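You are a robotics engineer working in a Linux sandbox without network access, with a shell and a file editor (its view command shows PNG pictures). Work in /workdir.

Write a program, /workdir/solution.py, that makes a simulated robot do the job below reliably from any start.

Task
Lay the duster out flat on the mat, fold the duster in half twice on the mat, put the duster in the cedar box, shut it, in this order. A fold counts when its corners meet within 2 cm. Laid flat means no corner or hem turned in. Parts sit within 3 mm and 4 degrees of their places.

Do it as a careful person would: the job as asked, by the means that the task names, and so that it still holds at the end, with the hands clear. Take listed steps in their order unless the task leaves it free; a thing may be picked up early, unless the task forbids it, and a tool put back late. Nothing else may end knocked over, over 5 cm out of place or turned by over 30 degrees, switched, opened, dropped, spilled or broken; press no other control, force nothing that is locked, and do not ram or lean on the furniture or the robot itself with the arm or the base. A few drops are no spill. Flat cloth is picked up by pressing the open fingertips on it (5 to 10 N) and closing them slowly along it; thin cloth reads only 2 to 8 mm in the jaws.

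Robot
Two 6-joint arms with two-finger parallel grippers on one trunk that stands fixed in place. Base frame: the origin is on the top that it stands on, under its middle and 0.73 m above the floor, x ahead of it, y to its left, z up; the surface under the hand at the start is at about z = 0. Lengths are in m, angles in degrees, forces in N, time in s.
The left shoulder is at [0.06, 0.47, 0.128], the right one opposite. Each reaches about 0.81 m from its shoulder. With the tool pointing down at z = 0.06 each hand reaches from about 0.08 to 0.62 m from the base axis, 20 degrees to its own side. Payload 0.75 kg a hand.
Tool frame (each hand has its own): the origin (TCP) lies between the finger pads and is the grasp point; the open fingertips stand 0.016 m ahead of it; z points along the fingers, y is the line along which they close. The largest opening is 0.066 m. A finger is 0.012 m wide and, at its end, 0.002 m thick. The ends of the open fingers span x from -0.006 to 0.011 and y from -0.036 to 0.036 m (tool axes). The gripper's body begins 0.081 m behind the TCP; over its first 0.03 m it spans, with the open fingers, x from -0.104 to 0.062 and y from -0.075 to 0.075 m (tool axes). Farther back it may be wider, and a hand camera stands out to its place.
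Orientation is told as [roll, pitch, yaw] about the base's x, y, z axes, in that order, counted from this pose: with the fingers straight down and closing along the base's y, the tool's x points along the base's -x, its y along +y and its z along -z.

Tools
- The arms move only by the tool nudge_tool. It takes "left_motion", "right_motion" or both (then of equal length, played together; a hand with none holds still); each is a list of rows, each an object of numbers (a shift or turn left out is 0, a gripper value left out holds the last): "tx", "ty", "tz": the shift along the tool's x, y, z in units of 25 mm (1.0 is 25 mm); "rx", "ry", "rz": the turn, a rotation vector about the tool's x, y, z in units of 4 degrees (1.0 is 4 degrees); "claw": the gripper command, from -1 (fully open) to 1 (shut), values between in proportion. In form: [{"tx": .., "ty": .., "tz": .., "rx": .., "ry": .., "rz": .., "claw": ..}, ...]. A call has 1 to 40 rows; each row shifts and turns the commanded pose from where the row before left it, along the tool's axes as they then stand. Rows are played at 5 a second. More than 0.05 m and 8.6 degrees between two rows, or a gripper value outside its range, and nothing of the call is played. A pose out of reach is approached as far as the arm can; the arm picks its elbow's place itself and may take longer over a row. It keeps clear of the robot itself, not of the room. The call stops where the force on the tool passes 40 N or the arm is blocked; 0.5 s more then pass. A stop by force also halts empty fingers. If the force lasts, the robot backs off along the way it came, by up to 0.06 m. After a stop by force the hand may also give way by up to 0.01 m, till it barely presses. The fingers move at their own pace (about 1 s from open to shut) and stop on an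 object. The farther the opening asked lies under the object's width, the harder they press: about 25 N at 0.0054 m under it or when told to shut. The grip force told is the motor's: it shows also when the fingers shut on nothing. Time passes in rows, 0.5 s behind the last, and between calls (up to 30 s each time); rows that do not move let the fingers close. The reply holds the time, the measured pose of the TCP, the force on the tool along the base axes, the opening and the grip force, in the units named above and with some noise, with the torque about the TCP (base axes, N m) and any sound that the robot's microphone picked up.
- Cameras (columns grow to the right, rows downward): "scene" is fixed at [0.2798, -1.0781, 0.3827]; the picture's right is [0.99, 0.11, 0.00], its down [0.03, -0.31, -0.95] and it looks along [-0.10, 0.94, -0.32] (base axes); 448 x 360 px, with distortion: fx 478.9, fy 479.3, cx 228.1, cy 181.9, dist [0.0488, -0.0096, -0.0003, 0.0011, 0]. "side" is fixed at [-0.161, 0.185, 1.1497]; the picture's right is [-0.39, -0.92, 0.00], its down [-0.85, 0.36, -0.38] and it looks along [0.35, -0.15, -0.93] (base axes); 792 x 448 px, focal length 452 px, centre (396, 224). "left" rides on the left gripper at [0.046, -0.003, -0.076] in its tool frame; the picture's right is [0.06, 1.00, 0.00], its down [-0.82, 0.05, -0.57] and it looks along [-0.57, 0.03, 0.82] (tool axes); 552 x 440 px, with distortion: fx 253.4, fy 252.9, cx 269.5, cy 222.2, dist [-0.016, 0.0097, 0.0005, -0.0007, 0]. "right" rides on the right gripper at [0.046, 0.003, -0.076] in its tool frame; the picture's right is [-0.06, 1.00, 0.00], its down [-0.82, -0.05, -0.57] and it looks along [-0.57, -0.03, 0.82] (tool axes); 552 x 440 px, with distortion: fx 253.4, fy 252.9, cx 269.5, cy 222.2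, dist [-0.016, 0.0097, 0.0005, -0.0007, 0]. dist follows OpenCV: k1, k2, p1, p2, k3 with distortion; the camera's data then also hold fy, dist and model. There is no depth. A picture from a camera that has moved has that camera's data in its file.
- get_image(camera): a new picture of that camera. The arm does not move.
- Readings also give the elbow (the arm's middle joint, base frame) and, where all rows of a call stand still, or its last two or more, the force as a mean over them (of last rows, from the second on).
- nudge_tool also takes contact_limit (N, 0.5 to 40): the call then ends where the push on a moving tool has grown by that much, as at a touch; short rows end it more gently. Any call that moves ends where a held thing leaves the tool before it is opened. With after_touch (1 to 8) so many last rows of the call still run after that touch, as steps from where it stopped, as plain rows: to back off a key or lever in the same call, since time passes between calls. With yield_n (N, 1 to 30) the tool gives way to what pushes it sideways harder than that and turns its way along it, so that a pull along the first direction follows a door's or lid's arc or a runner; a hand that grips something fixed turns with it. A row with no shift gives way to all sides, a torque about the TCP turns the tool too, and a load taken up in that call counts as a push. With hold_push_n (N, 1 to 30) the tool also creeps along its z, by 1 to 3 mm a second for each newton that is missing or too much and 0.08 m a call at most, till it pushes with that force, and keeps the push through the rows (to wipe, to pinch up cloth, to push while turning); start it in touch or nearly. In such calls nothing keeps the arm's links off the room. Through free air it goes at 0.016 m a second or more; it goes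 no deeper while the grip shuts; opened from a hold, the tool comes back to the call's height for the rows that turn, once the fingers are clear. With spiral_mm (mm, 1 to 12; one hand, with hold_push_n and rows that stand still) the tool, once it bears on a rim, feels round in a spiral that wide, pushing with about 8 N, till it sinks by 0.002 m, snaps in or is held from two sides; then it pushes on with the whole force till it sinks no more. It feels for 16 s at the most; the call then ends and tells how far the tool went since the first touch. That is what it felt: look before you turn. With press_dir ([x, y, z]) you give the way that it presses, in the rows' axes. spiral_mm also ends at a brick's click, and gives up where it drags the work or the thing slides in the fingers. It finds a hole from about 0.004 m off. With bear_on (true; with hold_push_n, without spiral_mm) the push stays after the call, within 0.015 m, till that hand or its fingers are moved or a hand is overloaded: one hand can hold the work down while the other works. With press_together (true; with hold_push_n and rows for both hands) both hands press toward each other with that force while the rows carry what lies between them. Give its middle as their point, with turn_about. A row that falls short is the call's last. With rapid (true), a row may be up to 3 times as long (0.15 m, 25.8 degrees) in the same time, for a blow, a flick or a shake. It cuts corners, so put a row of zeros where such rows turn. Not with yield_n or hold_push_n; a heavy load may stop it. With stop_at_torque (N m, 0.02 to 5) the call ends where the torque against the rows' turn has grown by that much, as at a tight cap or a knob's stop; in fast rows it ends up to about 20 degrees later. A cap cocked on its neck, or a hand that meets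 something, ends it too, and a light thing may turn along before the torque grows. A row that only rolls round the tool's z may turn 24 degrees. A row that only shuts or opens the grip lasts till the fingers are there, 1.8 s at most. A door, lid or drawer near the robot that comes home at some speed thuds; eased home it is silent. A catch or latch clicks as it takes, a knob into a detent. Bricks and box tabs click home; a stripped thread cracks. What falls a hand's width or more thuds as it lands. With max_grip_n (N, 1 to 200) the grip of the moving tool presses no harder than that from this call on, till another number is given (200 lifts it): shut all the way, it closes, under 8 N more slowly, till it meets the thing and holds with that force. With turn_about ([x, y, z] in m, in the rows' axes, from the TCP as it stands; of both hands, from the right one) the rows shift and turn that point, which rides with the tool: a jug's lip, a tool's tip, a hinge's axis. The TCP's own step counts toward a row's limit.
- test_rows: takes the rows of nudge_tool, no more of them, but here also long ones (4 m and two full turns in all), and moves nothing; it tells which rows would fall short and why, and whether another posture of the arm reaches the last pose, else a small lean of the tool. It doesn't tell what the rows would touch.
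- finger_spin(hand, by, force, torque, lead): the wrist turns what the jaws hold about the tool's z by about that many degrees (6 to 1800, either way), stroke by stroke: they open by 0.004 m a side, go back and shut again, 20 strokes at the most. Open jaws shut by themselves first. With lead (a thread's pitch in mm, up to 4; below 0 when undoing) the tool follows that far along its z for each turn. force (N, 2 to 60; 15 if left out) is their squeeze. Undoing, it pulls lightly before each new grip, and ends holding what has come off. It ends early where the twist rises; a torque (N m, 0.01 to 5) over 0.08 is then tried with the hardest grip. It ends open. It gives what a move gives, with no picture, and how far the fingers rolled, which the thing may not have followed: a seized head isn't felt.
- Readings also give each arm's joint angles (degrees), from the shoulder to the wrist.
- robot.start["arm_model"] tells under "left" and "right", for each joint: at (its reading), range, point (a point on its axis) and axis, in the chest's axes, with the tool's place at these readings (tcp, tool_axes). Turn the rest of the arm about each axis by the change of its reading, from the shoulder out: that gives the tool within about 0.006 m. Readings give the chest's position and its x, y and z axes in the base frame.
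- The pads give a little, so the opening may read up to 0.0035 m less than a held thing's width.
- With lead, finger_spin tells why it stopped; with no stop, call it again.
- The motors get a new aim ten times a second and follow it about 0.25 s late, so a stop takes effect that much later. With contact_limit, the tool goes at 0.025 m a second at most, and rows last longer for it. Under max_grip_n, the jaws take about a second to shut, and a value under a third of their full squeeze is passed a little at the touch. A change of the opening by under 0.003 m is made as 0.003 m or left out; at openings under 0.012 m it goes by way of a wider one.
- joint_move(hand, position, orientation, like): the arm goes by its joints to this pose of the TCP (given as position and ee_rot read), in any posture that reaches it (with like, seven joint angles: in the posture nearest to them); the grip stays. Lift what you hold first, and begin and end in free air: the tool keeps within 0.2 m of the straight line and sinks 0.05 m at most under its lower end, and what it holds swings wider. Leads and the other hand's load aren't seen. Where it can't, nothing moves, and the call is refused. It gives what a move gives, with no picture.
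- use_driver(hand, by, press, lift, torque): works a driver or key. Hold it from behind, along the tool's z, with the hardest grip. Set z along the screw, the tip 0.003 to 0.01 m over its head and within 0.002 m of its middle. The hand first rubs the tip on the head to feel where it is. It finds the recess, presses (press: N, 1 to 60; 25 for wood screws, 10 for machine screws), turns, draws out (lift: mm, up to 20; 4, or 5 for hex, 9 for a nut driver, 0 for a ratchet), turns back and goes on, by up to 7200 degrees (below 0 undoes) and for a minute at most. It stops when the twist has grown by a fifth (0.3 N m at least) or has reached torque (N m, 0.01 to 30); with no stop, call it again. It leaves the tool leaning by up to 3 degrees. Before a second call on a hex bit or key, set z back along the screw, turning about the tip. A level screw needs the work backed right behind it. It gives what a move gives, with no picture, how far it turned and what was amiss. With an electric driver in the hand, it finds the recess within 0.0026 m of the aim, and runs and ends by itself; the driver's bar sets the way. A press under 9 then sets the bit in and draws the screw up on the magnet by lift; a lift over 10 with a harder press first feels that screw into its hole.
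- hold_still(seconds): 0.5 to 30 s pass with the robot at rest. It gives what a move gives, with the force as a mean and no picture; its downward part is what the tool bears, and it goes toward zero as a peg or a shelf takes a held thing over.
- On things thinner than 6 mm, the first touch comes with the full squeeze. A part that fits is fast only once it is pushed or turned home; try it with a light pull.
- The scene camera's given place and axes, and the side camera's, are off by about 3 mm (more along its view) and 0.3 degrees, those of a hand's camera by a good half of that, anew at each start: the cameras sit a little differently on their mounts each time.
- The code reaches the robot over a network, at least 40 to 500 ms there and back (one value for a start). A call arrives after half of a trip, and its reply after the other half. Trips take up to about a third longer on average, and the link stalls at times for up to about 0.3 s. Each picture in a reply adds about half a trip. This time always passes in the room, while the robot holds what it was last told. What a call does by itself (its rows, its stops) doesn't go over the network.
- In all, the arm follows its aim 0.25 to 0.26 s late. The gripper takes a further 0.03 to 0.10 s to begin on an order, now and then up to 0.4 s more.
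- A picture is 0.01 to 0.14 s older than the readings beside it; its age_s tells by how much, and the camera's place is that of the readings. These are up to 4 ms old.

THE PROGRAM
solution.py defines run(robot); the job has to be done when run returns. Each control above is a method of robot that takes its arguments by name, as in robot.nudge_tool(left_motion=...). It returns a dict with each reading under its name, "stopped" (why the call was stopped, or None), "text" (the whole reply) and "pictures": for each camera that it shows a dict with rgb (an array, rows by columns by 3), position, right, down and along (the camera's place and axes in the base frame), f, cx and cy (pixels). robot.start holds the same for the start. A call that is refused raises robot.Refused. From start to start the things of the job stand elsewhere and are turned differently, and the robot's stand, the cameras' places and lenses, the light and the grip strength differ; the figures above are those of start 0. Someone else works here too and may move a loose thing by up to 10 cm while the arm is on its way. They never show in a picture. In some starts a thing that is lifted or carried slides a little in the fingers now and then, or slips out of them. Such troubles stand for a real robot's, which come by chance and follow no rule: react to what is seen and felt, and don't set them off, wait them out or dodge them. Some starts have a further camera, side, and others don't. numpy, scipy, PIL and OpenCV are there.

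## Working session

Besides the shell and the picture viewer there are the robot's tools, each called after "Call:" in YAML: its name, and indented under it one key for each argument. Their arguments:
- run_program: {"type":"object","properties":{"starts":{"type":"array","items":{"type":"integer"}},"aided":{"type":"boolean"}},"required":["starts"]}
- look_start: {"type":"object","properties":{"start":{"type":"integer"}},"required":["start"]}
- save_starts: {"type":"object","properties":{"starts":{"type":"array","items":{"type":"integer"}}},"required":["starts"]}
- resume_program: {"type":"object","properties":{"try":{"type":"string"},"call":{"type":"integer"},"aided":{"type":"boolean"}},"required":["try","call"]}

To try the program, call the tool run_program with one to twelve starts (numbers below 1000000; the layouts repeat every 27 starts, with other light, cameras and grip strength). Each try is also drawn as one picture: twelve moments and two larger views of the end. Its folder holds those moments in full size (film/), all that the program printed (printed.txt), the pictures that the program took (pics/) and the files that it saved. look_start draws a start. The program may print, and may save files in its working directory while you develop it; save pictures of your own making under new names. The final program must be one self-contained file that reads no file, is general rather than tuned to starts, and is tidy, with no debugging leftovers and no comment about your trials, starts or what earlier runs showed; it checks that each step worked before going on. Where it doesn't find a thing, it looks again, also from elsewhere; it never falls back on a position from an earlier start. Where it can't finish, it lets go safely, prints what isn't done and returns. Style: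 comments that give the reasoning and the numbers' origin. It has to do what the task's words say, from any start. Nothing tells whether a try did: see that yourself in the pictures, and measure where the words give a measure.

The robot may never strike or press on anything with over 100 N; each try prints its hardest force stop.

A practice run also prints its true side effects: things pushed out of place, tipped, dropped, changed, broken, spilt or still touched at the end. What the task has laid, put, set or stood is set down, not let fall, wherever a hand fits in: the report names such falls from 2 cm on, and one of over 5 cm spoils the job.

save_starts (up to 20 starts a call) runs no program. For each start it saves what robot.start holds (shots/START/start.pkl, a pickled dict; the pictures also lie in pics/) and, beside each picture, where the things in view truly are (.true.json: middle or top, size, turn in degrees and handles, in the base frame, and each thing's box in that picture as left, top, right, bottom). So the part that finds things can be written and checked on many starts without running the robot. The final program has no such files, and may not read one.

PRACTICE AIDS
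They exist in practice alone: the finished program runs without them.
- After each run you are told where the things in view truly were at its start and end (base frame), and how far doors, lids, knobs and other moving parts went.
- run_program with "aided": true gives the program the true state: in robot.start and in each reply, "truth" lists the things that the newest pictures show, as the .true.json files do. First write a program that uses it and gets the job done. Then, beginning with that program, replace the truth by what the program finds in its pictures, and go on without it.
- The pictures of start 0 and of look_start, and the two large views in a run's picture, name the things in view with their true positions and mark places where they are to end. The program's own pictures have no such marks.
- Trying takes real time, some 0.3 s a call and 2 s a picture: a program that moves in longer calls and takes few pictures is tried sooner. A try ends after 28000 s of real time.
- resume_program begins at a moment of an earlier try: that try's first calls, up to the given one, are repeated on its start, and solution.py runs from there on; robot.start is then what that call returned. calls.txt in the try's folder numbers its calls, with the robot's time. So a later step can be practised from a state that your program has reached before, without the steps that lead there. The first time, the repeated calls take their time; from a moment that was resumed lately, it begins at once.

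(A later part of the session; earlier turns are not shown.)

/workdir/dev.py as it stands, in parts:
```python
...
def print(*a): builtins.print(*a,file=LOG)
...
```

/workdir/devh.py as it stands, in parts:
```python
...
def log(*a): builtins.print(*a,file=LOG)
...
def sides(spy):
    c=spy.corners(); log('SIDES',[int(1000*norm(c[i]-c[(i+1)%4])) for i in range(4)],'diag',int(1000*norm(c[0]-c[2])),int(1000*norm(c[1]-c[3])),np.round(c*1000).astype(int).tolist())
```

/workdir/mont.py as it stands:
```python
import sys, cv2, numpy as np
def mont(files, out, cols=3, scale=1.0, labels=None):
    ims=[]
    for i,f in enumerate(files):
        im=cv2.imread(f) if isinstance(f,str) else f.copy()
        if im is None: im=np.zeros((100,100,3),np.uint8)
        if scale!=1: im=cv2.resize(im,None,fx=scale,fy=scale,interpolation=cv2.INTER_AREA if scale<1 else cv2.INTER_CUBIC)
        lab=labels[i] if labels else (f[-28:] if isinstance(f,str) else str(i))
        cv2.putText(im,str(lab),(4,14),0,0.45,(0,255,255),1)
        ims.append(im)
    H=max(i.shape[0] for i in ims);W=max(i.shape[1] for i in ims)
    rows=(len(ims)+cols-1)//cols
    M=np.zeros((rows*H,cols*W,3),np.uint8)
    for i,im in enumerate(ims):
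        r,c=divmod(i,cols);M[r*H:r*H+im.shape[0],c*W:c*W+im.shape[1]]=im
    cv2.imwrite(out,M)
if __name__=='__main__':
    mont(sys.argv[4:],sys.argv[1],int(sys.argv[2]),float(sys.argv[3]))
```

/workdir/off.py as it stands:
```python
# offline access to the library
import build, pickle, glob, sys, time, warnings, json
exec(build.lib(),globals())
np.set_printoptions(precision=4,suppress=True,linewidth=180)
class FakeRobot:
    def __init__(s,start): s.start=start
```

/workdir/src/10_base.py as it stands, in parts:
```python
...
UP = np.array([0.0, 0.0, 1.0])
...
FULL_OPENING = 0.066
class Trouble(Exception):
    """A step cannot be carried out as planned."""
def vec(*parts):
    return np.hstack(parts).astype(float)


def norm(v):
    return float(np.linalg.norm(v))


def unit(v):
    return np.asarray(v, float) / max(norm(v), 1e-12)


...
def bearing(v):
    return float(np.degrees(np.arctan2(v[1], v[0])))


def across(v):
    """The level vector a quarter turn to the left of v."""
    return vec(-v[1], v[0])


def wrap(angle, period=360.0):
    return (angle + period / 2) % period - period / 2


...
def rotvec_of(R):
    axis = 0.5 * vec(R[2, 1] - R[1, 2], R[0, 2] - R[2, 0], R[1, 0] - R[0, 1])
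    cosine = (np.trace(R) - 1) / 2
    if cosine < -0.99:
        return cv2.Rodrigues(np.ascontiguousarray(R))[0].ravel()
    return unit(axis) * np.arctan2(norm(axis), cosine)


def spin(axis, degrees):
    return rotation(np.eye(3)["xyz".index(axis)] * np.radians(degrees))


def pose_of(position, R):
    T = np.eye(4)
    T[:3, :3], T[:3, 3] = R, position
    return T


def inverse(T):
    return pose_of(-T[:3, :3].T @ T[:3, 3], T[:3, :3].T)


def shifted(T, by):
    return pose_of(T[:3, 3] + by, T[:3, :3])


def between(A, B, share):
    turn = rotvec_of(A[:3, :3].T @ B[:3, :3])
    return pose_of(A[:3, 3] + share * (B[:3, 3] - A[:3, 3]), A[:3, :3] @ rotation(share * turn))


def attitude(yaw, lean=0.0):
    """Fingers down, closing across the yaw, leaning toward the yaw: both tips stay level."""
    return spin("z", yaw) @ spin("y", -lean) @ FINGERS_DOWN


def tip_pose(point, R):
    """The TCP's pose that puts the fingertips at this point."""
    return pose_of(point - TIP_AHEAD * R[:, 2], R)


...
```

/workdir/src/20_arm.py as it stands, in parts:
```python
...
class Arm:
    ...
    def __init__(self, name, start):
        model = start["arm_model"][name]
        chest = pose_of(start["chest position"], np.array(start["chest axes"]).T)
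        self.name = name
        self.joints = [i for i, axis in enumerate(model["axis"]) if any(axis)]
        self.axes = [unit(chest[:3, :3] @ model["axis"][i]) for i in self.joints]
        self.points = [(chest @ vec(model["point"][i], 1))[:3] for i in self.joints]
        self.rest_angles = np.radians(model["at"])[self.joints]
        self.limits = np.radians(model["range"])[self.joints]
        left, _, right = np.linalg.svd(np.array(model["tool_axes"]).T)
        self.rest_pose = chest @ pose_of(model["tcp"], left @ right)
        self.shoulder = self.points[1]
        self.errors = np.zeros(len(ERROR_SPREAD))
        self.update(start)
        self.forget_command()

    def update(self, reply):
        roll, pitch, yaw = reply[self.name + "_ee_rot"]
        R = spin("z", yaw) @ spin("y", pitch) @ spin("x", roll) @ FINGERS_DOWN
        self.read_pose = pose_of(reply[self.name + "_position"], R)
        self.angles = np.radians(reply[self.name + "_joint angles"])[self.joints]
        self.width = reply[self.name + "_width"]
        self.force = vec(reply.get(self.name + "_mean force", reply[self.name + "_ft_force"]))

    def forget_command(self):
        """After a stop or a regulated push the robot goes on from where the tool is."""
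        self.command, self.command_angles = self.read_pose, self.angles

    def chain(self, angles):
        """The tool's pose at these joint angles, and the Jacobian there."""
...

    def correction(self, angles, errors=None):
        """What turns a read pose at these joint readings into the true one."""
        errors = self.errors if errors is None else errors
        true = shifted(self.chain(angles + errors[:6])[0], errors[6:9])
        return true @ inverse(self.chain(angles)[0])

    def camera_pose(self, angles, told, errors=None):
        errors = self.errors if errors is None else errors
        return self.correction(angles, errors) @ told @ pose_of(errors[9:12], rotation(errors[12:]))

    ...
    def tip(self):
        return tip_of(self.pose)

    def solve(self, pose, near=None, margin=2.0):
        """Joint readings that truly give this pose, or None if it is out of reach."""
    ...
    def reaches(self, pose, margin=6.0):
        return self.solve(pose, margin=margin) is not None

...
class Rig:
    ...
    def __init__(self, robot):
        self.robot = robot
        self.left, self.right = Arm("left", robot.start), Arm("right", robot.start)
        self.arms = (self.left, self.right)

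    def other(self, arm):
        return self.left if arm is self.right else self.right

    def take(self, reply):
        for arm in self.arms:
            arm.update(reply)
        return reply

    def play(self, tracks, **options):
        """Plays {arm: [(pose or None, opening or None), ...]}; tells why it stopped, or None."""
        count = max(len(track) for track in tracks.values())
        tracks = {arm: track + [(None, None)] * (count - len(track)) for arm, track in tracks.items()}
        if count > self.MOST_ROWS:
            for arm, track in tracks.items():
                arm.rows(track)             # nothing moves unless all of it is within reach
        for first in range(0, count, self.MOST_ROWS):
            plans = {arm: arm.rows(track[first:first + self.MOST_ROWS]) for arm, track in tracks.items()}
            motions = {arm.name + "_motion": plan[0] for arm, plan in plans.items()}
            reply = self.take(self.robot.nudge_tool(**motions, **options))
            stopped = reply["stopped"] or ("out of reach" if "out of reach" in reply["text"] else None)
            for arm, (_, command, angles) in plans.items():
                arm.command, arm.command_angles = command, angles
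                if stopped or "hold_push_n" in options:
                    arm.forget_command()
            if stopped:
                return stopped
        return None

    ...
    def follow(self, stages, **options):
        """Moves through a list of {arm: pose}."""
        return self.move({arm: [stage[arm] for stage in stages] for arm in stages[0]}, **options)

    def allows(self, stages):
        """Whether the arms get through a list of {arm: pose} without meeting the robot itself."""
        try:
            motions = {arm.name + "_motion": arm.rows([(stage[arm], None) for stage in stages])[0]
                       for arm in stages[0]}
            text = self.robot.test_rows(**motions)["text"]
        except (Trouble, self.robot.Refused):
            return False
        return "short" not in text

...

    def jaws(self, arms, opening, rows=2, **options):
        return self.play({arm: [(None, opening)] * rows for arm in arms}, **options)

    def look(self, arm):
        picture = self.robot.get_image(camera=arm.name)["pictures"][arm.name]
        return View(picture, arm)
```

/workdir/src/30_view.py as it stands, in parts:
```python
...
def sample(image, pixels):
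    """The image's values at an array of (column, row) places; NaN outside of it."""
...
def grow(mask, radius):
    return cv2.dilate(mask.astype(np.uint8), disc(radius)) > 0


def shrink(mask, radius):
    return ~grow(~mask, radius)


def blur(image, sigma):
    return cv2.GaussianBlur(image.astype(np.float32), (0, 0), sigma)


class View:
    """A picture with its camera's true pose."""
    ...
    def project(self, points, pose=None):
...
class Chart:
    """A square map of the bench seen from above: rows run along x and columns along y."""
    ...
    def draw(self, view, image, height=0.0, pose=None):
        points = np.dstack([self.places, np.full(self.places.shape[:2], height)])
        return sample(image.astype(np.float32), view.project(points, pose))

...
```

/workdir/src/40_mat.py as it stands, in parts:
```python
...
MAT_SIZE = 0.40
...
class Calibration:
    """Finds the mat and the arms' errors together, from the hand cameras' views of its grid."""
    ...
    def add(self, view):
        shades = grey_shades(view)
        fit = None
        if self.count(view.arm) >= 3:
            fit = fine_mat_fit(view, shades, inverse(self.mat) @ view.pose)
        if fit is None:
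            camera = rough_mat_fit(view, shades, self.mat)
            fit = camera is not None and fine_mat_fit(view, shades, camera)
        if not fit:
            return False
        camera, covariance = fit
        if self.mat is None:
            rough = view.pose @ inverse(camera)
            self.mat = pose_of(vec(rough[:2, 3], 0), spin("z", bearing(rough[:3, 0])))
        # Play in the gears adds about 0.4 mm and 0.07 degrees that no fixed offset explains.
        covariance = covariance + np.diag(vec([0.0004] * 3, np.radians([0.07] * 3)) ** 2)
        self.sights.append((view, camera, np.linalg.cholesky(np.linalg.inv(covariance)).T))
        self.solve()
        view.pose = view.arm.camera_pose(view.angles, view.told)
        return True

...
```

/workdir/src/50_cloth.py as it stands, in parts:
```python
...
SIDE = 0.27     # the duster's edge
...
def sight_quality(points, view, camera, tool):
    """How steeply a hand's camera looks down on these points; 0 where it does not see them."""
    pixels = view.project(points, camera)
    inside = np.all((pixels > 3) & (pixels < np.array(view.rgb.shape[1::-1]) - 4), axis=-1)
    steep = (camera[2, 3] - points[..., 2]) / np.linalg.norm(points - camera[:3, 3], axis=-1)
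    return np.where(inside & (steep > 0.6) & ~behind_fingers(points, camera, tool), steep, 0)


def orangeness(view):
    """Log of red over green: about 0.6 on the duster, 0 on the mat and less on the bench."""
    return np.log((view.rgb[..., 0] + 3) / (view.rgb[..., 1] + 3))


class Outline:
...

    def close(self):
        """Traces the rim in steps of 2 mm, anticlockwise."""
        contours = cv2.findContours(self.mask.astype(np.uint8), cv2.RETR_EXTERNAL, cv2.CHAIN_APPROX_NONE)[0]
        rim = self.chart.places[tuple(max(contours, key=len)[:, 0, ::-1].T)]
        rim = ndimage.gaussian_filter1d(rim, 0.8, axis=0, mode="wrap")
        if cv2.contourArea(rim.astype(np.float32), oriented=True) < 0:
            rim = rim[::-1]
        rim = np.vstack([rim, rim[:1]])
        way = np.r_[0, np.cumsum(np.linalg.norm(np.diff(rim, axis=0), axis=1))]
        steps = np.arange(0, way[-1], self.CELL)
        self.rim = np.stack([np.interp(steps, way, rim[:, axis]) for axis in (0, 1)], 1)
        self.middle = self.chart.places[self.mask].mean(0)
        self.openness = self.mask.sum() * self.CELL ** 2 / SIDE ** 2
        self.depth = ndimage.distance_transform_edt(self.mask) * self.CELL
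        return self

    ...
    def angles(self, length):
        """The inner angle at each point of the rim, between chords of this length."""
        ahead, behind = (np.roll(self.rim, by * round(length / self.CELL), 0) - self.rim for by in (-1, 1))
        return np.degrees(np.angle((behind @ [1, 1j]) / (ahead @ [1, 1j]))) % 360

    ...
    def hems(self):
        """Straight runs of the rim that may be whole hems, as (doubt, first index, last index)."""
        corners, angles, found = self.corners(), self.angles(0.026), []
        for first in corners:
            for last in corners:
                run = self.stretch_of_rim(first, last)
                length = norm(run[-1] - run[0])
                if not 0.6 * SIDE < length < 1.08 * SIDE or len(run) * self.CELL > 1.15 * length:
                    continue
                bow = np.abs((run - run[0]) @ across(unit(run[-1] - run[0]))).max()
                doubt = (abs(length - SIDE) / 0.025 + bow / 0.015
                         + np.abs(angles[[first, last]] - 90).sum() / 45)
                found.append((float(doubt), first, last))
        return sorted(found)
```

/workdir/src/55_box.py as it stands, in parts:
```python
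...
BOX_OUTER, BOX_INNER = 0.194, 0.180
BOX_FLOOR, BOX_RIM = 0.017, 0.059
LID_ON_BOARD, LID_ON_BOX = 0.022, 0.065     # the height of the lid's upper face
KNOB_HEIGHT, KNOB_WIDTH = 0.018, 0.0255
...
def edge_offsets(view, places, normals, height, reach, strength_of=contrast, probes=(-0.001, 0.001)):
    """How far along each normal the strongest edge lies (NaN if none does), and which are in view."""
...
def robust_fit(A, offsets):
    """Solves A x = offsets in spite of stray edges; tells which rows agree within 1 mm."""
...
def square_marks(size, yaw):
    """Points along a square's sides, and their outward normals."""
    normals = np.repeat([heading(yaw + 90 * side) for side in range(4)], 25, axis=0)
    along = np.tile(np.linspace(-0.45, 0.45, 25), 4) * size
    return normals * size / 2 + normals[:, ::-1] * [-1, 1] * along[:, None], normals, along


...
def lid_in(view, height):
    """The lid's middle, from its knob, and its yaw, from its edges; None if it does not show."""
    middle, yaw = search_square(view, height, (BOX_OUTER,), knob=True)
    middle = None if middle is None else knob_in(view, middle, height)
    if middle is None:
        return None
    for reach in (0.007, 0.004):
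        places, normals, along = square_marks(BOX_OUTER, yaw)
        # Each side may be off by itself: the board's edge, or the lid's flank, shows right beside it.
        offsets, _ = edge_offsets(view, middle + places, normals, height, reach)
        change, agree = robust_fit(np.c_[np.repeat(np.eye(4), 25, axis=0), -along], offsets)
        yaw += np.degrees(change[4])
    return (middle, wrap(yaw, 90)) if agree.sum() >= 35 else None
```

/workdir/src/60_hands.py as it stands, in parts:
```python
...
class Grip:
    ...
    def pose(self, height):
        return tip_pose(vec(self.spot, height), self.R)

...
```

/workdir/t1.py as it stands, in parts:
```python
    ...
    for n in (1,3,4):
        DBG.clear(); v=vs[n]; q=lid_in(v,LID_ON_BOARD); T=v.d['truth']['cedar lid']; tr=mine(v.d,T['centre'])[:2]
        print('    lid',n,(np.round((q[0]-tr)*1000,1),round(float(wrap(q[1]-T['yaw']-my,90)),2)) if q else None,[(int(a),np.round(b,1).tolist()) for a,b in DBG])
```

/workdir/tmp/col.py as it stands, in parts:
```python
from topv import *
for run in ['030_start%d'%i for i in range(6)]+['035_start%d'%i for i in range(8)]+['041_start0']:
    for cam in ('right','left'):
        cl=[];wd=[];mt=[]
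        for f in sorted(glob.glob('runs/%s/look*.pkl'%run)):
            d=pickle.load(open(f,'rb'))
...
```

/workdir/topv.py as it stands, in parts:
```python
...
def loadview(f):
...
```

View /workdir/tmp/a.png

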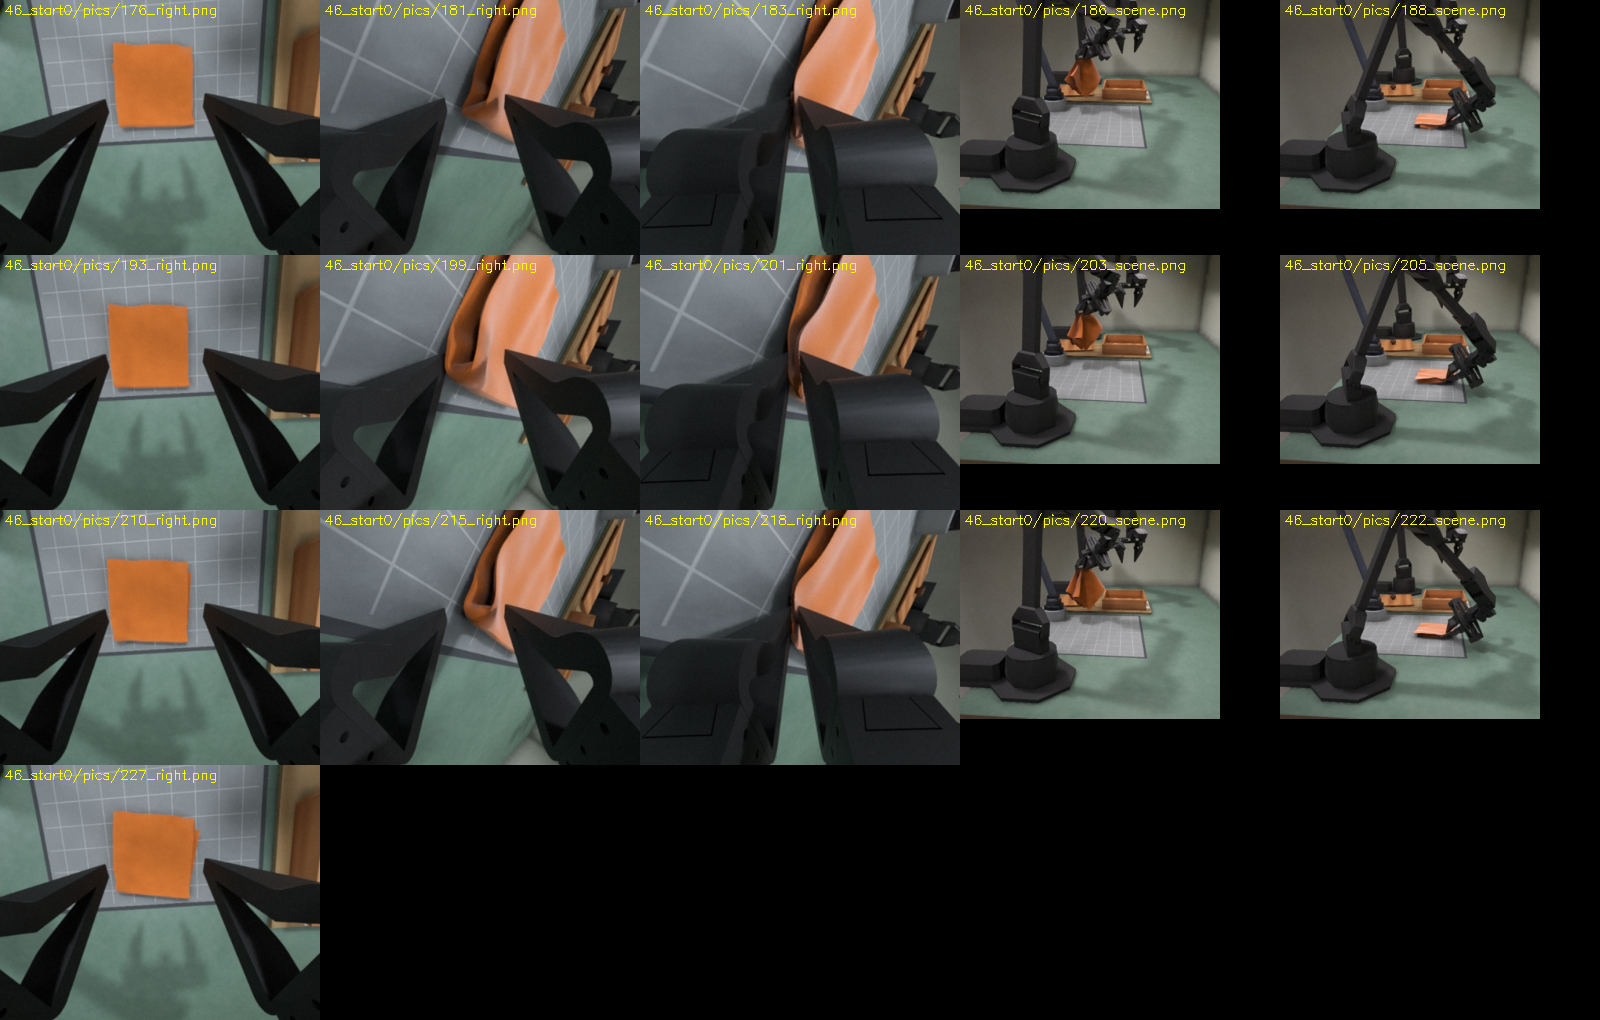

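```bash
cd /workdir && cat > t2.py <<'E'
from topv import *
ims=[]
for f in [sorted(glob.glob('runs/%s/look*.pkl'%r))[-1] for r in ('041_start0','043_start0','036_start0')]+['runs/030_start4/look007.pkl','runs/030_start4/look014.pkl','runs/030_start1/look007.pkl']:
    v=loadview(f); lg=np.log(blur(v.rgb,1.5)+3); rg=lg[...,0]-lg[...,1]; gb=lg[...,1]-lg[...,2]
    sc=lambda a,lo,hi: cv2.applyColorMap(np.clip((a-lo)/(hi-lo)*255,0,255).astype(np.uint8),cv2.COLORMAP_JET)
    ims+=[v.raw[...,::-1].copy(),sc(gb,0.3,0.9),sc(np.where(rg>0.2,gb-rg,-1),-0.15,0.3),sc(v.rgb[...,0]-v.rgb[...,2],60,190)]
mont(ims,'tmp/a.png',4,0.6,['']*24)
for r in range(1,7):
    fs=[f for f in sorted(glob.glob('runs/042_start%d/look*.pkl'%r))]; v=loadview(fs[-1]); t=v.d['truth']['cedar lid']
    found=lid_in(v,0.064)
    if not found: print(r,None); continue
    middle,yaw=found; h=0.064
    for reach in (0.008,):
        places,normals,along=square_marks(BOX_OUTER,yaw)
        off,_=edge_offsets(v,middle+places,normals,h,reach)
        k=((middle+places-v.pose[:2,3])*normals).sum(1)/(v.pose[2,3]-h)
        A=np.c_[normals,-along,k,k[:,None]*places]
        x,ag=robust_fit(A,off)
        print(r,'dxy',np.round(x[:2]*1000,1),'dyaw %.1f'%np.degrees(x[2]),'dh %.1f'%(x[3]*1000),'tilt',np.round(np.degrees(x[4:]),1),ag.reshape(4,-1).sum(1),'side offs',np.round(np.nanmedian(off.reshape(4,-1),1)*1000,1),'| truth',t['centre'],t['tilt'],t['yaw'],np.round(v.pose[:3,3],3))
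E
python3 t2.py
```

```text
1 None
2 None
3 None
4 None
5 None
6 None
```

View /workdir/tmp/a.png

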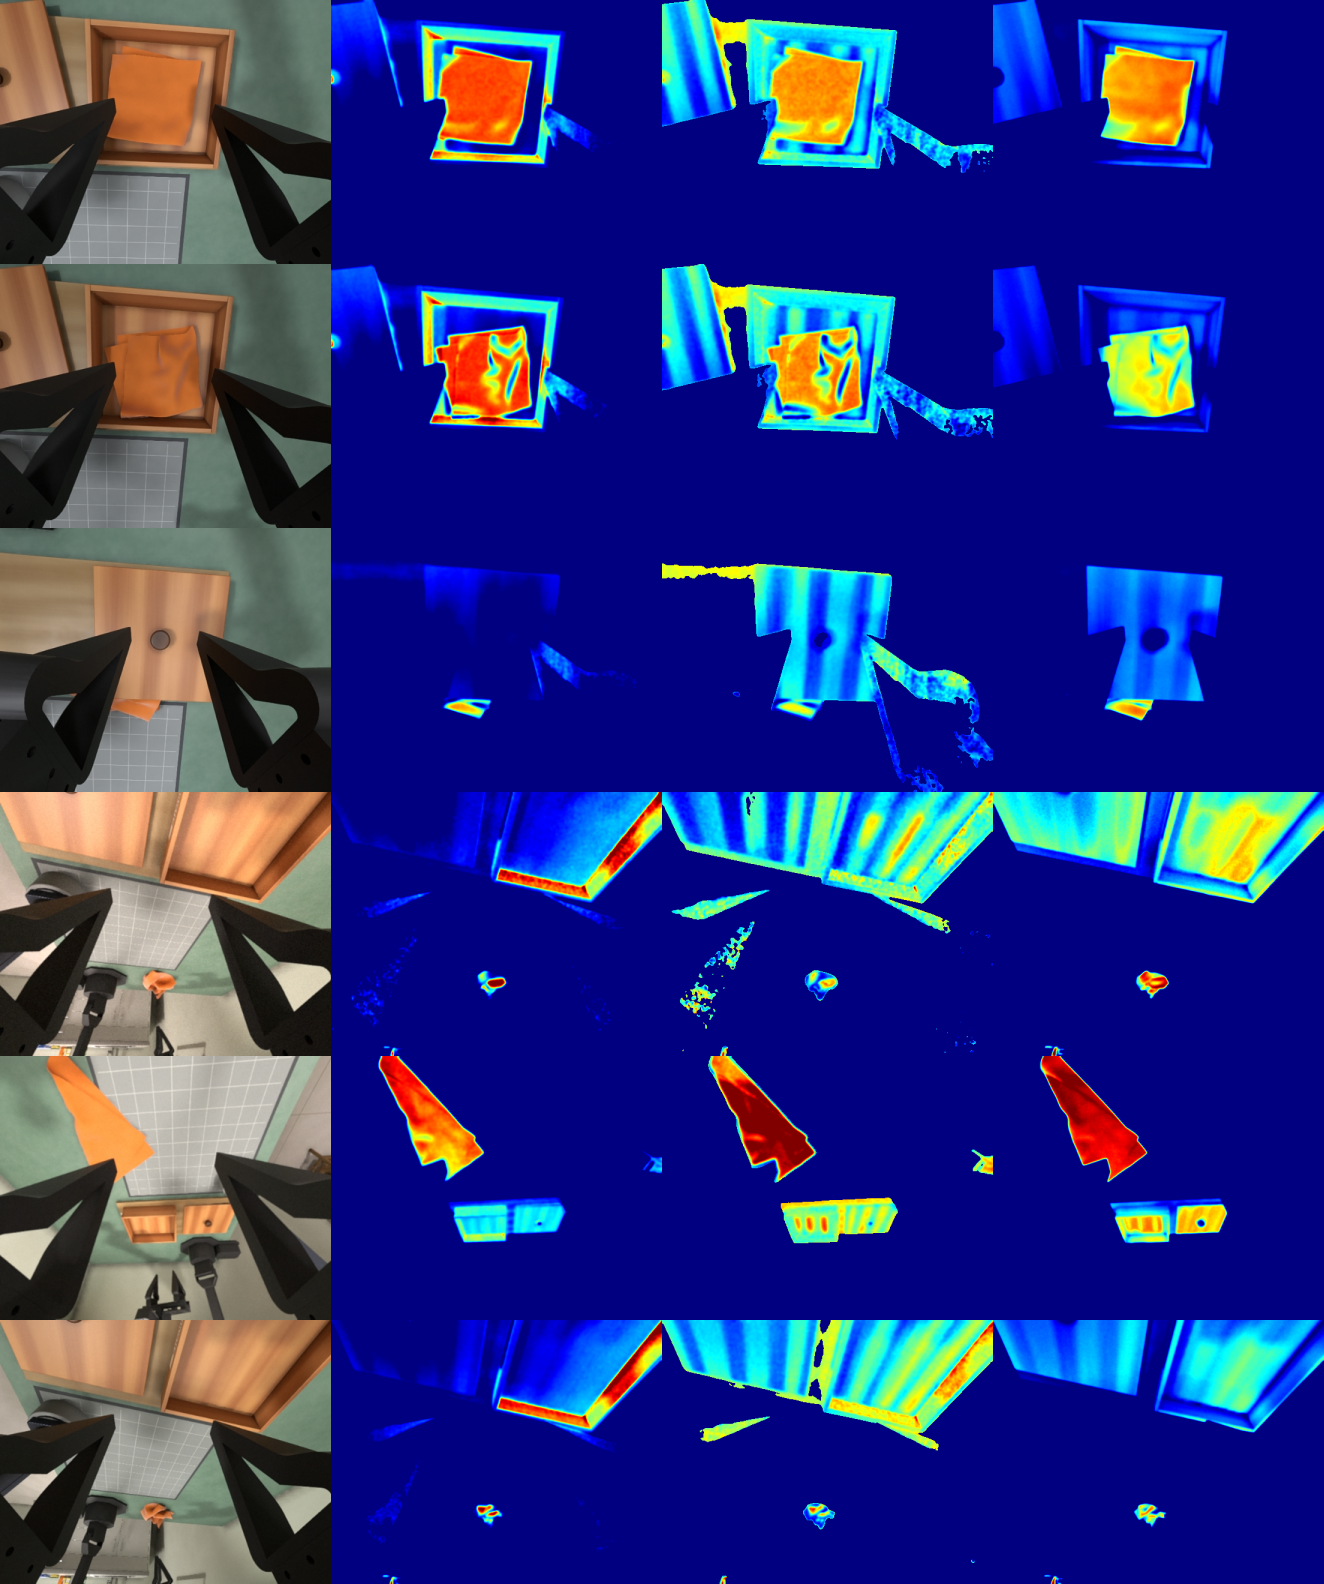

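```bash
cd /workdir && cat > t2.py <<'E'
from topv import *
ims=[]
for r in range(1,7):
    fs=[f for f in sorted(glob.glob('runs/042_start%d/look*.pkl'%r))]; v=loadview(fs[-2]); t=pickle.load(open(fs[-1],'rb'))['truth']['cedar lid']; ims.append(v.raw[...,::-1].copy())
    found=lid_in(v,0.064)
    if not found: print(r,None); continue
    middle,yaw=found; h=0.064
    for reach in (0.008,):
        places,normals,along=square_marks(BOX_OUTER,yaw)
        off,_=edge_offsets(v,middle+places,normals,h,reach)
        k=((middle+places-v.pose[:2,3])*normals).sum(1)/(v.pose[2,3]-h)
        A=np.c_[normals,-along,k,k[:,None]*places]
        x,ag=robust_fit(A,off)
        print(r,'dxy',np.round(x[:2]*1000,1),'dyaw %.1f'%np.degrees(x[2]),'dh %.1f'%(x[3]*1000),'tilt',np.round(np.degrees(x[4:]),1),ag.reshape(4,-1).sum(1),'side offs',np.round(np.nanmedian(off.reshape(4,-1),1)*1000,1),'| truth',t['centre'],t['tilt'],t['yaw'],np.round(v.pose[:3,3],3))
mont(ims,'tmp/a.png',3,0.9,list('123456'))
E
python3 t2.py; grep -E "^(DOWN|HOVER|AT|SHUT|END)" runs/042_start2/log.txt | cut -c1-170
```

```text
1 dxy [0.3 0.1] dyaw -0.0 dh 0.4 tilt [-0.1 -0.4] [13 25 11 25] side offs [ 0.2  0.  -0.4  0.4] | truth [0.288, 0.205, 0.069] 0 -90.0 [0.287 0.206 0.294]
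2 dxy [-0.7 -1.7] dyaw -0.0 dh 3.1 tilt [1.7 2.5] [10 25 11 25] side offs [3.3 1.3 1.9 1.1] | truth [0.292, 0.203, 0.072] 2 -90.0 [0.294 0.206 0.289]
3 dxy [0.3 0.1] dyaw 0.0 dh 0.6 tilt [-0.3  0.1] [13 25 11 25] side offs [0.4 0.4 0.1 0.1] | truth [0.288, 0.204, 0.069] 0 -180.0 [0.281 0.21  0.29 ]
4 dxy [-0.   1.8] dyaw 0.1 dh 7.0 tilt [ 0.1 -1.3] [10 25 11 25] side offs [2.3 3.7 2.3 2.2] | truth [0.291, 0.2, 0.075] 0 -90.0 [0.293 0.204 0.293]
5 None
6 dxy [-0.9 -0.1] dyaw 0.3 dh 7.0 tilt [0.7 0.7] [15 13  4 24] side offs [2.7 2.7 4.2 2.7] | truth [0.291, 0.201, 0.075] 0 -96.0 [0.286 0.211 0.291]
AT [0.0004 0.0017 0.0024] [-0.3  6.1 -2.7]
SHUT [0.0002 0.0012 0.0026] 0.027 [ 0.04  4.32 -0.18] lid [0.064, 0.204, 0.027] -90.0 0 [0.011, 0.043] box [0.288, 0.204]
HOVER [ 0.0003 -0.0004  0.0181] [-2.1  2.7 -1.6] lid [0.29, 0.204, 0.089] -90.0 1 [0.073, 0.106] box [0.288, 0.204]
DOWN [ 0.002  -0.0013  0.0159] [ 0.44 -0.74  3.1 ] lid [0.292, 0.203, 0.087] -90.0 1 [0.069, 0.105] box [0.288, 0.204]
DOWN [ 0.0028 -0.0023  0.0123] [-0.12 -0.27  2.92] lid [0.293, 0.202, 0.084] -90.0 1 [0.066, 0.102] box [0.288, 0.204]
DOWN [ 0.0024 -0.0017  0.01  ] [ 0.18 -0.3   3.07] lid [0.292, 0.202, 0.081] -90.0 1 [0.063, 0.1] box [0.288, 0.204]
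DOWN [ 0.0026 -0.0022  0.0064] [ 0.65 -0.24  3.31] lid [0.293, 0.202, 0.078] -90.0 1 [0.06, 0.096] box [0.288, 0.204]
DOWN [ 0.0026 -0.0019  0.0043] [ 0.54 -0.19  2.85] lid [0.292, 0.202, 0.076] -90.0 1 [0.058, 0.094] box [0.288, 0.204]
DOWN [ 0.0028 -0.0023  0.0027] [-0.18  0.31  8.29] lid [0.293, 0.202, 0.074] -90.0 1 [0.057, 0.091] box [0.288, 0.204]
END (array([0.2968, 0.2039]), np.float64(-0.5917687260821722)) [0.2937 0.2049] lid [0.292, 0.203, 0.072] -90.0 2 [0.053, 0.091] box [0.288, 0.204]
```

View /workdir/tmp/a.png

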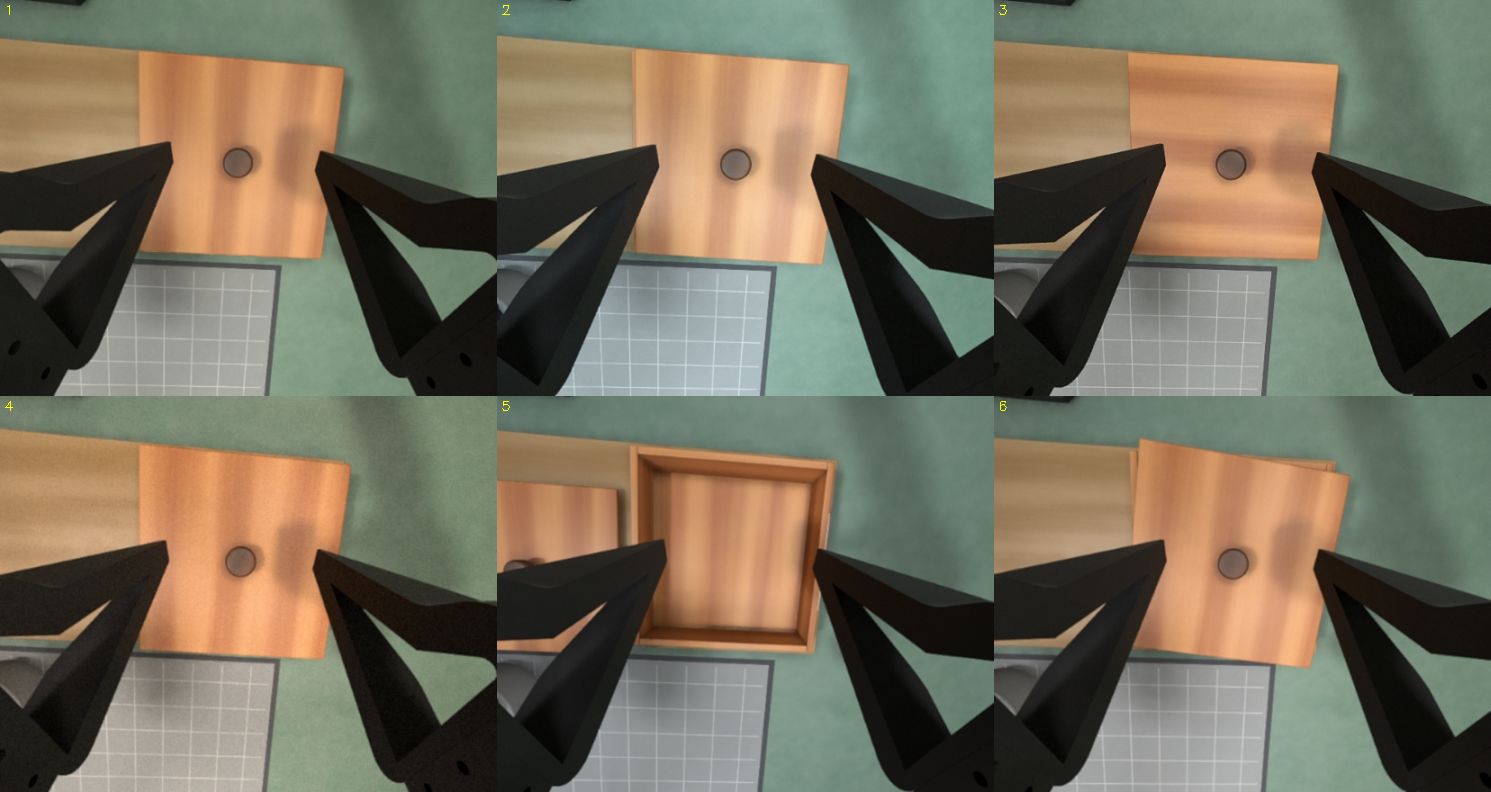

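```bash
cd /workdir && cp -r src tmp/src_0427 && python3 - <<'E'
import re
def sub(f,a,b):
    s=open(f).read(); assert s.count(a)==1,(f,a,s.count(a)); open(f,'w').write(s.replace(a,b))
f='src/20_arm.py'
sub(f,'''        self.update(start)
        self.forget_command()
''','''        self.update(start)
        self.forget_command()
        self.view = self.grey = None        # its camera's last picture, and the mat's colour in it
''')
sub(f,'''    def correction(self, angles, errors=None):
        """What turns a read pose at these joint readings into the true one."""
        errors = self.errors if errors is None else errors
        true = shifted(self.chain(angles + errors[:6])[0], errors[6:9])
        return true @ inverse(self.chain(angles)[0])
''','''    def pose_at(self, angles, errors=None):
        errors = self.errors if errors is None else errors
        return shifted(self.chain(angles + errors[:6])[0], errors[6:9])

    def correction(self, angles, errors=None):
        """What turns a read pose at these joint readings into the true one."""
        return self.pose_at(angles, errors) @ inverse(self.chain(angles)[0])
''')
sub(f,'''        self.arms = (self.left, self.right)

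    def other''','''        self.arms = (self.left, self.right)
        for arm in self.arms:
            self.look(arm)

    def other''')
sub(f,'''    def take(self, reply):
        for arm in self.arms:
            arm.update(reply)
        return reply

''','')
sub(f,'''            reply = self.take(self.robot.nudge_tool(**motions, **options))
''','''            try:
                reply = self.robot.nudge_tool(**motions, **options)
            except self.robot.Refused as refusal:
                raise Trouble(f"a move was refused: {refusal}")
            for arm in self.arms:
                arm.update(reply)
''')
sub(f,'''    def allows(self, stages):''','''    def route(self, goals):
        """Stages to {arm: pose} along straight lines in the joints, which never wind a wrist up."""
        ends = {arm: arm.solve(pose) for arm, pose in goals.items()}
        if any(end is None for end in ends.values()):
            raise Trouble("a pose is out of reach")
        return [{arm: arm.pose_at(arm.command_angles + (end - arm.command_angles) * share)
                 for arm, end in ends.items()} for share in (0.25, 0.5, 0.75)] + [goals]

    def travel(self, goals, opening=FULL_OPENING):
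        """Takes empty hands through free air."""
        stopped = self.follow(self.route(goals), speed=0.24, opening=opening)
        if stopped:
            raise Trouble(f"a hand was stopped on its way: {stopped}")

    def allows(self, stages):''')
sub(f,'''        return View(picture, arm)''','''        arm.view = View(picture, arm)
        return arm.view''')
sub(f,'''    def jaws(self''','''    def sink_toward(self, arm, goal, heights):
        """Comes down over a pose in steps, and puts right on each what the last one missed.

        A joint that turns back loses some millimetres to friction, so the hand never stops sinking.
        """
        for height in heights:
            miss = goal[:3, 3] + UP * height - arm.pose[:3, 3]
            turn = goal[:3, :3] @ arm.pose[:3, :3].T
            aim = pose_of(arm.aim[:3, 3] + vec(miss[:2], min(miss[2], -0.001)), turn @ arm.aim[:3, :3])
            if self.play({arm: [(between(arm.aim, aim, 0.6), None), (aim, None)] + [(None, None)] * 3}):
                raise Trouble("the hand met something on its way down")

    def jaws(self''')

f='src/50_cloth.py'
s=open(f).read()
a=s.index('def orangeness'); b=s.index('    def close(self):')
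s=s[:a]+'''def hues(view):
    """Two images: how orange each pixel is, and whether it is too vivid to be cedar.

    With the mat taken as grey, the log of red over green is 0.6 on the duster and 0.35 to 0.6 on
    the wood.  Green over blue tells them apart, but for the box's walls, and those are dim.
    """
    red, green, blue = np.moveaxis((view.rgb + 3) / view.arm.grey, 2, 0)
    return np.log(red / green), (np.log(green / blue) > 0.58) & (red - blue > 0.8)


class Outline:
    """The duster as seen from above, put together from several pictures."""

    CELL = 0.002

    def __init__(self, middle, height, wooden):
        self.chart, self.height = Chart(middle, 1.0, self.CELL), height
        self.points = np.dstack([self.chart.places, np.full(self.chart.places.shape[:2], height)])
        self.wooden = wooden(self.chart.places)
        self.quality = np.zeros(self.wooden.shape)
        self.orange = np.zeros(self.wooden.shape, bool)
        self.mask = None

    def read(self, view):
        """How well a picture shows each cell, and which of them are cloth."""
        orange, vivid = (self.chart.draw(view, image, self.height) for image in hues(view))
        return (sight_quality(self.points, view, view.pose, view.tool),
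                np.where(self.wooden, vivid > 0.5, orange > 0.3))

    def add(self, view):
        quality, orange = self.read(view)
        self.orange = np.where(quality > self.quality, orange, self.orange)
        self.quality = np.maximum(quality, self.quality)
        cloth = grow(shrink(self.orange, 1), 1)
        # Parts that a finger cuts apart in the picture still belong together.
        labels, count = ndimage.label(cloth | (grow(cloth, 20) & (self.quality == 0)))
        sizes = np.bincount(labels[cloth], minlength=count + 1)
        big_enough = sizes.max() * self.CELL ** 2 > 0.03 * SIDE ** 2
        self.mask = ndimage.binary_fill_holes(cloth & (labels == sizes.argmax())) if big_enough else None

    def unseen(self):
        """Points that may be cloth and have not been in a picture."""
        blank = (self.quality == 0) & ~self.mask
        return self.points[blank & grow(blank & grow(self.mask, 2), 20)]

    def has_moved(self, view):
        """Whether a later picture shows 3 cm2 of bare mat well inside the rim."""
        quality, orange = self.read(view)
        bare = (quality > 0.7) & ~orange & (self.chart.draw(view, view.rgb[..., 1]) > 0.6 * view.arm.grey[1])
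        return np.sum(bare & (self.depth > 0.01)) * self.CELL ** 2 > 0.0003

'''+s[b:]
s=s.replace('''        corners, angles, found = self.corners(), self.angles(0.026), []
''','''        corners, found = self.corners(), []
        # A clean corner is square both close up and farther in; a pleated one is a narrow tail.
        skew = (np.abs(self.angles(0.026) - 90) + np.abs(self.angles(0.06) - 90)) / 2
''').replace('''                doubt = (abs(length - SIDE) / 0.025 + bow / 0.015
                         + np.abs(angles[[first, last]] - 90).sum() / 45)
''','''                doubt = abs(length - SIDE) / 0.025 + bow / 0.015 + skew[[first, last]].sum() / 45
''')
s+='''

class Quad:
    """Four straight sides fitted to an outline; its corners run anticlockwise from the near right."""

    def __init__(self, outline):
        self.outline, rim = outline, outline.rim
        corners = cv2.boxPoints(cv2.minAreaRect((rim * 1000).astype(np.float32))).astype(float) / 1000
        corners = np.array(sorted(corners, key=lambda corner: bearing(corner - corners.mean(0))))
        for reach in (0.02, 0.012, 0.006, 0.004):
            normals, offsets = [], []
            for start, end in zip(corners, np.roll(corners, -1, 0)):
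                inward = across(unit(end - start))
                share, off = (rim - start) @ (end - start) / norm(end - start) ** 2, (rim - start) @ inward
                near = (np.abs(share - 0.5) < 0.42) & (np.abs(off) < reach)
                slope, offset = np.polyfit(share[near], off[near], 1) if near.sum() > 15 else (0, 0)
                normals.append(across(unit(end - start + slope * inward)))
                offsets.append(normals[-1] @ (start + offset * inward))
            corners = np.array([np.linalg.lstsq([normals[i - 1], normals[i]], [offsets[i - 1], offsets[i]],
                                                rcond=None)[0] for i in range(4)])
        self.corners, self.middle = corners, corners.mean(0)
        self.sides = np.linalg.norm(np.roll(corners, -1, 0) - corners, axis=1)
        self.diagonals = np.linalg.norm(corners[2:] - corners[:2], axis=1)
        # How far the cloth falls short of each corner, and how far its rim strays from the sides.
        self.blunt = np.linalg.norm(rim[:, None] - corners, axis=2).min(0)
        self.stray = np.abs((rim @ np.array(normals).T - offsets).min(1)).max()

    def at(self, ahead, left):
        """The point at these shares (0 to 1) of the way from the near side and from the right one."""
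        return vec((1 - ahead) * (1 - left), ahead * (1 - left), ahead * left, (1 - ahead) * left) @ self.corners

    def is_flat(self):
        """A corner or hem that is turned in costs 13 mm or more: the cloth bends no tighter."""
        return (self.sides.min() > SIDE - 0.01 and self.diagonals.min() > np.sqrt(2) * SIDE - 0.016
                and self.blunt.max() < 0.009 and self.stray < 0.009)

    def is_folded(self, length, width):
        """Whether all layers lie on one oblong; corners 2 cm apart would add 1 cm or more to it."""
        excess = self.sides - [length, width, length, width]
        return excess.max() < 0.012 and excess.min() > -0.02 and self.blunt.max() < 0.018 and self.stray < 0.014
'''
open(f,'w').write(s)

f='src/55_box.py'
sub(f,'0.022, 0.065 ','0.022, 0.064 ')
sub(f,'''"""The lid's middle, from its knob, and its yaw, from its edges; None if it does not show."""''','''"""The lid's middle, its yaw and how far it lies above this height; None if it does not show."""''')
sub(f,'''    return (middle, wrap(yaw, 90)) if agree.sum() >= 35 else None''','''    # A lid that lies higher is nearer to the camera and looks larger.
    rise = change[:4].mean() / (BOX_OUTER / 2) * (view.pose[2, 3] - height)
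    return (middle, wrap(yaw, 90), rise) if agree.sum() >= 35 else None''')
E
cat > src/58_scout.py <<'E'
# ---------------------------------------------------------------- looking about

# Fingertip poses (x, y, z, yaw, lean).  The first list scans the bench in front of the robot; the
# others count from the mat's middle and differ in every joint, so that each offset shows.
SCAN = [(0.24, -0.22, 0.24, 20, -25), (0.32, -0.08, 0.2, 45, -10), (0.38, -0.32, 0.24, 20, -20),
        (0.2, -0.3, 0.24, 80, 0)]
SIGHTS = {"right": [(0.04, -0.03, 0.2, 110, -10), (0.11, 0.01, 0.08, 60, 10), (0.04, -0.07, 0.1, -20, 0),
                    (0.04, -0.17, 0.16, 50, 20), (0.1, -0.05, 0.15, 0, -15), (0.06, 0.0, 0.14, 80, 0)],
          "left": [(0.14, 0.33, 0.24, -90, -10), (0.02, 0.31, 0.2, -80, 15), (0.06, 0.15, 0.12, -140, 0),
                   (0.04, 0.13, 0.08, -70, 15), (0.06, 0.15, 0.13, 0, -10), (0.1, 0.13, 0.15, -45, 0),
                   (0.08, 0.18, 0.16, -100, 10)]}
ENOUGH_SIGHTS = 5


def side_of(arm):
    return np.sign(arm.shoulder[1])


def resting_pose(arm):
    """High up, clear of the mat and of the other arm."""
    return tip_pose(vec(0.27, 0.27 * side_of(arm), 0.2), attitude(-50 * side_of(arm)))


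class Scout:
    """Moves the hands' cameras about to find the mat, the box, its lid and the duster."""

    def __init__(self, rig):
        self.rig = rig
        self.calibration = Calibration(rig)
        self.views = [arm.view for arm in rig.arms]

    def on_mat(self, x, y):
        return (self.calibration.mat @ vec(x, y, 0, 1))[:2]

    def from_mat(self, places):
        return (places - self.calibration.mat[:2, 3]) @ self.calibration.mat[:2, :2]

    def wooden(self, places):
        """The side of the bench beyond the mat's left edge, where the box has its place."""
        return self.from_mat(places)[..., 1] > MAT_SIZE / 2 + 0.008

    def look_from(self, arm, pose):
        """A picture from this pose, with the other hand out of the way; None if it cannot get there."""
        rig, other = self.rig, self.rig.other(arm)
        if not arm.reaches(pose):
            return None
        goals = {arm: pose}
        if side_of(other) * other.tip[1] < 0.22:
            goals[other] = resting_pose(other)
            if not rig.allows(rig.route(goals)):
                rig.travel({other: goals.pop(other)})
        if not rig.allows(rig.route(goals)):
            return None
        rig.travel(goals)
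        self.views.append(rig.look(arm))
        return arm.view

    def calibrate(self):
        def sight(arm, place, z, yaw, lean):
            view = self.look_from(arm, tip_pose(vec(place, z), attitude(yaw, lean)))
            return view is not None and self.calibration.add(view)

        if not any(sight(self.rig.right, vec(x, y), *rest) for x, y, *rest in SCAN):
            raise Trouble("the mat is not in sight")
        for arm in (self.rig.right, self.rig.left):
            for x, y, *rest in SIGHTS[arm.name]:
                if self.calibration.count(arm) < ENOUGH_SIGHTS:
                    sight(arm, self.calibration.mat[:2, 3] + (x, y), *rest)
            if self.calibration.count(arm) < 3:
                raise Trouble(f"the {arm.name} hand's camera does not make out the mat")
        points = np.pad(Chart(self.on_mat(0, 0), 0.36, 0.01).places, ((0, 0), (0, 0), (0, 1)))
        for view in self.views:
            view.pose = view.arm.camera_pose(view.angles, view.told)
        for arm in self.rig.arms:
            colours = [sample(view.rgb, view.project(points))[sight_quality(points, view, view.pose, view.tool) > 0]
                       for view in self.views if view.arm is arm]
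            arm.grey = np.median(np.vstack(colours), axis=0) + 3

    def likely_places(self, vivid):
        """Where the pictures so far show most of the duster's colour, or of the wood's; then the rest."""
        chart = Chart((0.25, 0), 1.5, 0.01)
        points = np.dstack([chart.places, np.full(chart.places.shape[:2], 0.02)])
        left = (np.abs(chart.places[..., 0] - 0.24) < 0.24) & (np.abs(chart.places[..., 1]) < 0.6)
        for _ in range(8):
            seen = hits = 0
            for view in self.views:
                orange, bright = hues(view)
                shown = sight_quality(points, view, view.pose, view.tool) > 0
                seen = seen + shown
                hits = hits + shown * (chart.draw(view, (orange > 0.28) & (bright == vivid), 0.02) > 0.5)
            promise = blur(hits / np.maximum(seen, 1) + 0.05 * (seen == 0), 5)
            place = chart.places[np.unravel_index(np.argmax(np.where(left, promise, -1)), left.shape)]
            left &= np.linalg.norm(chart.places - place, axis=2) > 0.1
            yield place

    def look_down(self, arm, place, height):
        """A picture from straight over a place, with the fingers leaning out of the way."""
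        for turn in (90, 60, 30):
            pose = tip_pose(UP * height, attitude(-turn * side_of(arm), -25))
            camera = pose @ inverse(arm.view.tool) @ arm.view.pose
            view = self.look_from(arm, shifted(pose, vec(place - camera[:2, 3], 0)))
            if view is not None:
                return view
        return None

    def find(self, name, seen_in, guesses):
        """What seen_in makes of a picture from straight over the thing."""
        for place in itertools.chain(guesses, self.likely_places(vivid=False)):
            for _ in range(3):
                view = self.look_down(self.rig.left, place, 0.17)
                found = view and seen_in(view)
                if not found:
                    break
                if norm(found[0] - place) < 0.025:
                    return found
                place = found[0]
        raise Trouble(f"the {name} is not in sight")

    def view_of(self, wanted):
        """A picture that shows as much of these points as one can, as steeply as it can."""
        wanted = wanted[::max(1, len(wanted) // 300)]
        middle = wanted.mean(0)[:2]
        arm = self.rig.left if self.from_mat(middle)[1] > 0.17 else self.rig.right
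        mount, now, options = inverse(arm.view.tool) @ arm.view.pose, arm.pose, []
        shifts = (-0.12, -0.06, 0, 0.06, 0.12)
        for yaw, lean, x, y, z in itertools.product((0, 45, 90), (-28, -10, 10), shifts, shifts, (0.17, 0.23, 0.3)):
            pose = tip_pose(vec(middle + (x, y), z), attitude(-yaw * side_of(arm), lean))
            quality = sight_quality(wanted, arm.view, pose @ mount, pose)
            effort = 0.1 * norm(pose[:3, 3] - now[:3, 3]) + 0.03 * norm(rotvec_of(pose[:3, :3].T @ now[:3, :3]))
            options.append(((quality > 0).mean() + 0.5 * quality.mean() - effort, pose))
        options = (pose for _, pose in sorted(options, key=lambda option: -option[0]) if arm.reaches(pose))
        for pose in itertools.islice(options, 12):
            view = self.look_from(arm, pose)
            if view is not None:
                return view
        return None

    def duster(self, guess=None, radius=0.19, height=0.003):
        """The duster's whole outline, traced at this height."""
        for place in itertools.chain([] if guess is None else [guess], self.likely_places(vivid=True)):
            outline = Outline(place, height, self.wooden)
            wanted = outline.points[np.linalg.norm(outline.chart.places - place, axis=2) < radius]
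            for _ in range(5):
                view = self.view_of(wanted)
                if view is not None:
                    outline.add(view)
                if view is None or outline.mask is None:
                    break
                wanted = outline.unseen()
                if len(wanted) == 0:
                    break
            if outline.mask is not None:
                return outline.close()
        raise Trouble("the duster is not in sight")
E
sed -i '1s/^/import itertools\n\n/' src/10_base.py
python3 - <<'E'
def sub(f,a,b):
    s=open(f).read(); assert s.count(a)==1,(f,a,s.count(a)); open(f,'w').write(s.replace(a,b))
f='/workdir/src/40_mat.py'
sub(f,'''self.mat = pose_of(vec(rough[:2, 3], 0), spin("z", bearing(rough[:3, 0])))''','''self.mat = pose_of(vec(rough[:2, 3], 0), spin("z", bearing(rough[:3, 0])))''')
E
grep -n "yaw" src/40_mat.py
```

```text
28:    """The camera's true attitude and the grid's yaw, from lines that must cross at right angles."""
59:    R, yaw = found
61:        yaw = bearing(mat[:3, 0]) + wrap(yaw - bearing(mat[:3, 0]), 90)
65:    camera = pose_of(np.zeros(3), spin("z", -yaw)) @ camera
79:        expected = spin("z", -yaw)[:2, :2] @ mat[:2, 3]
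```

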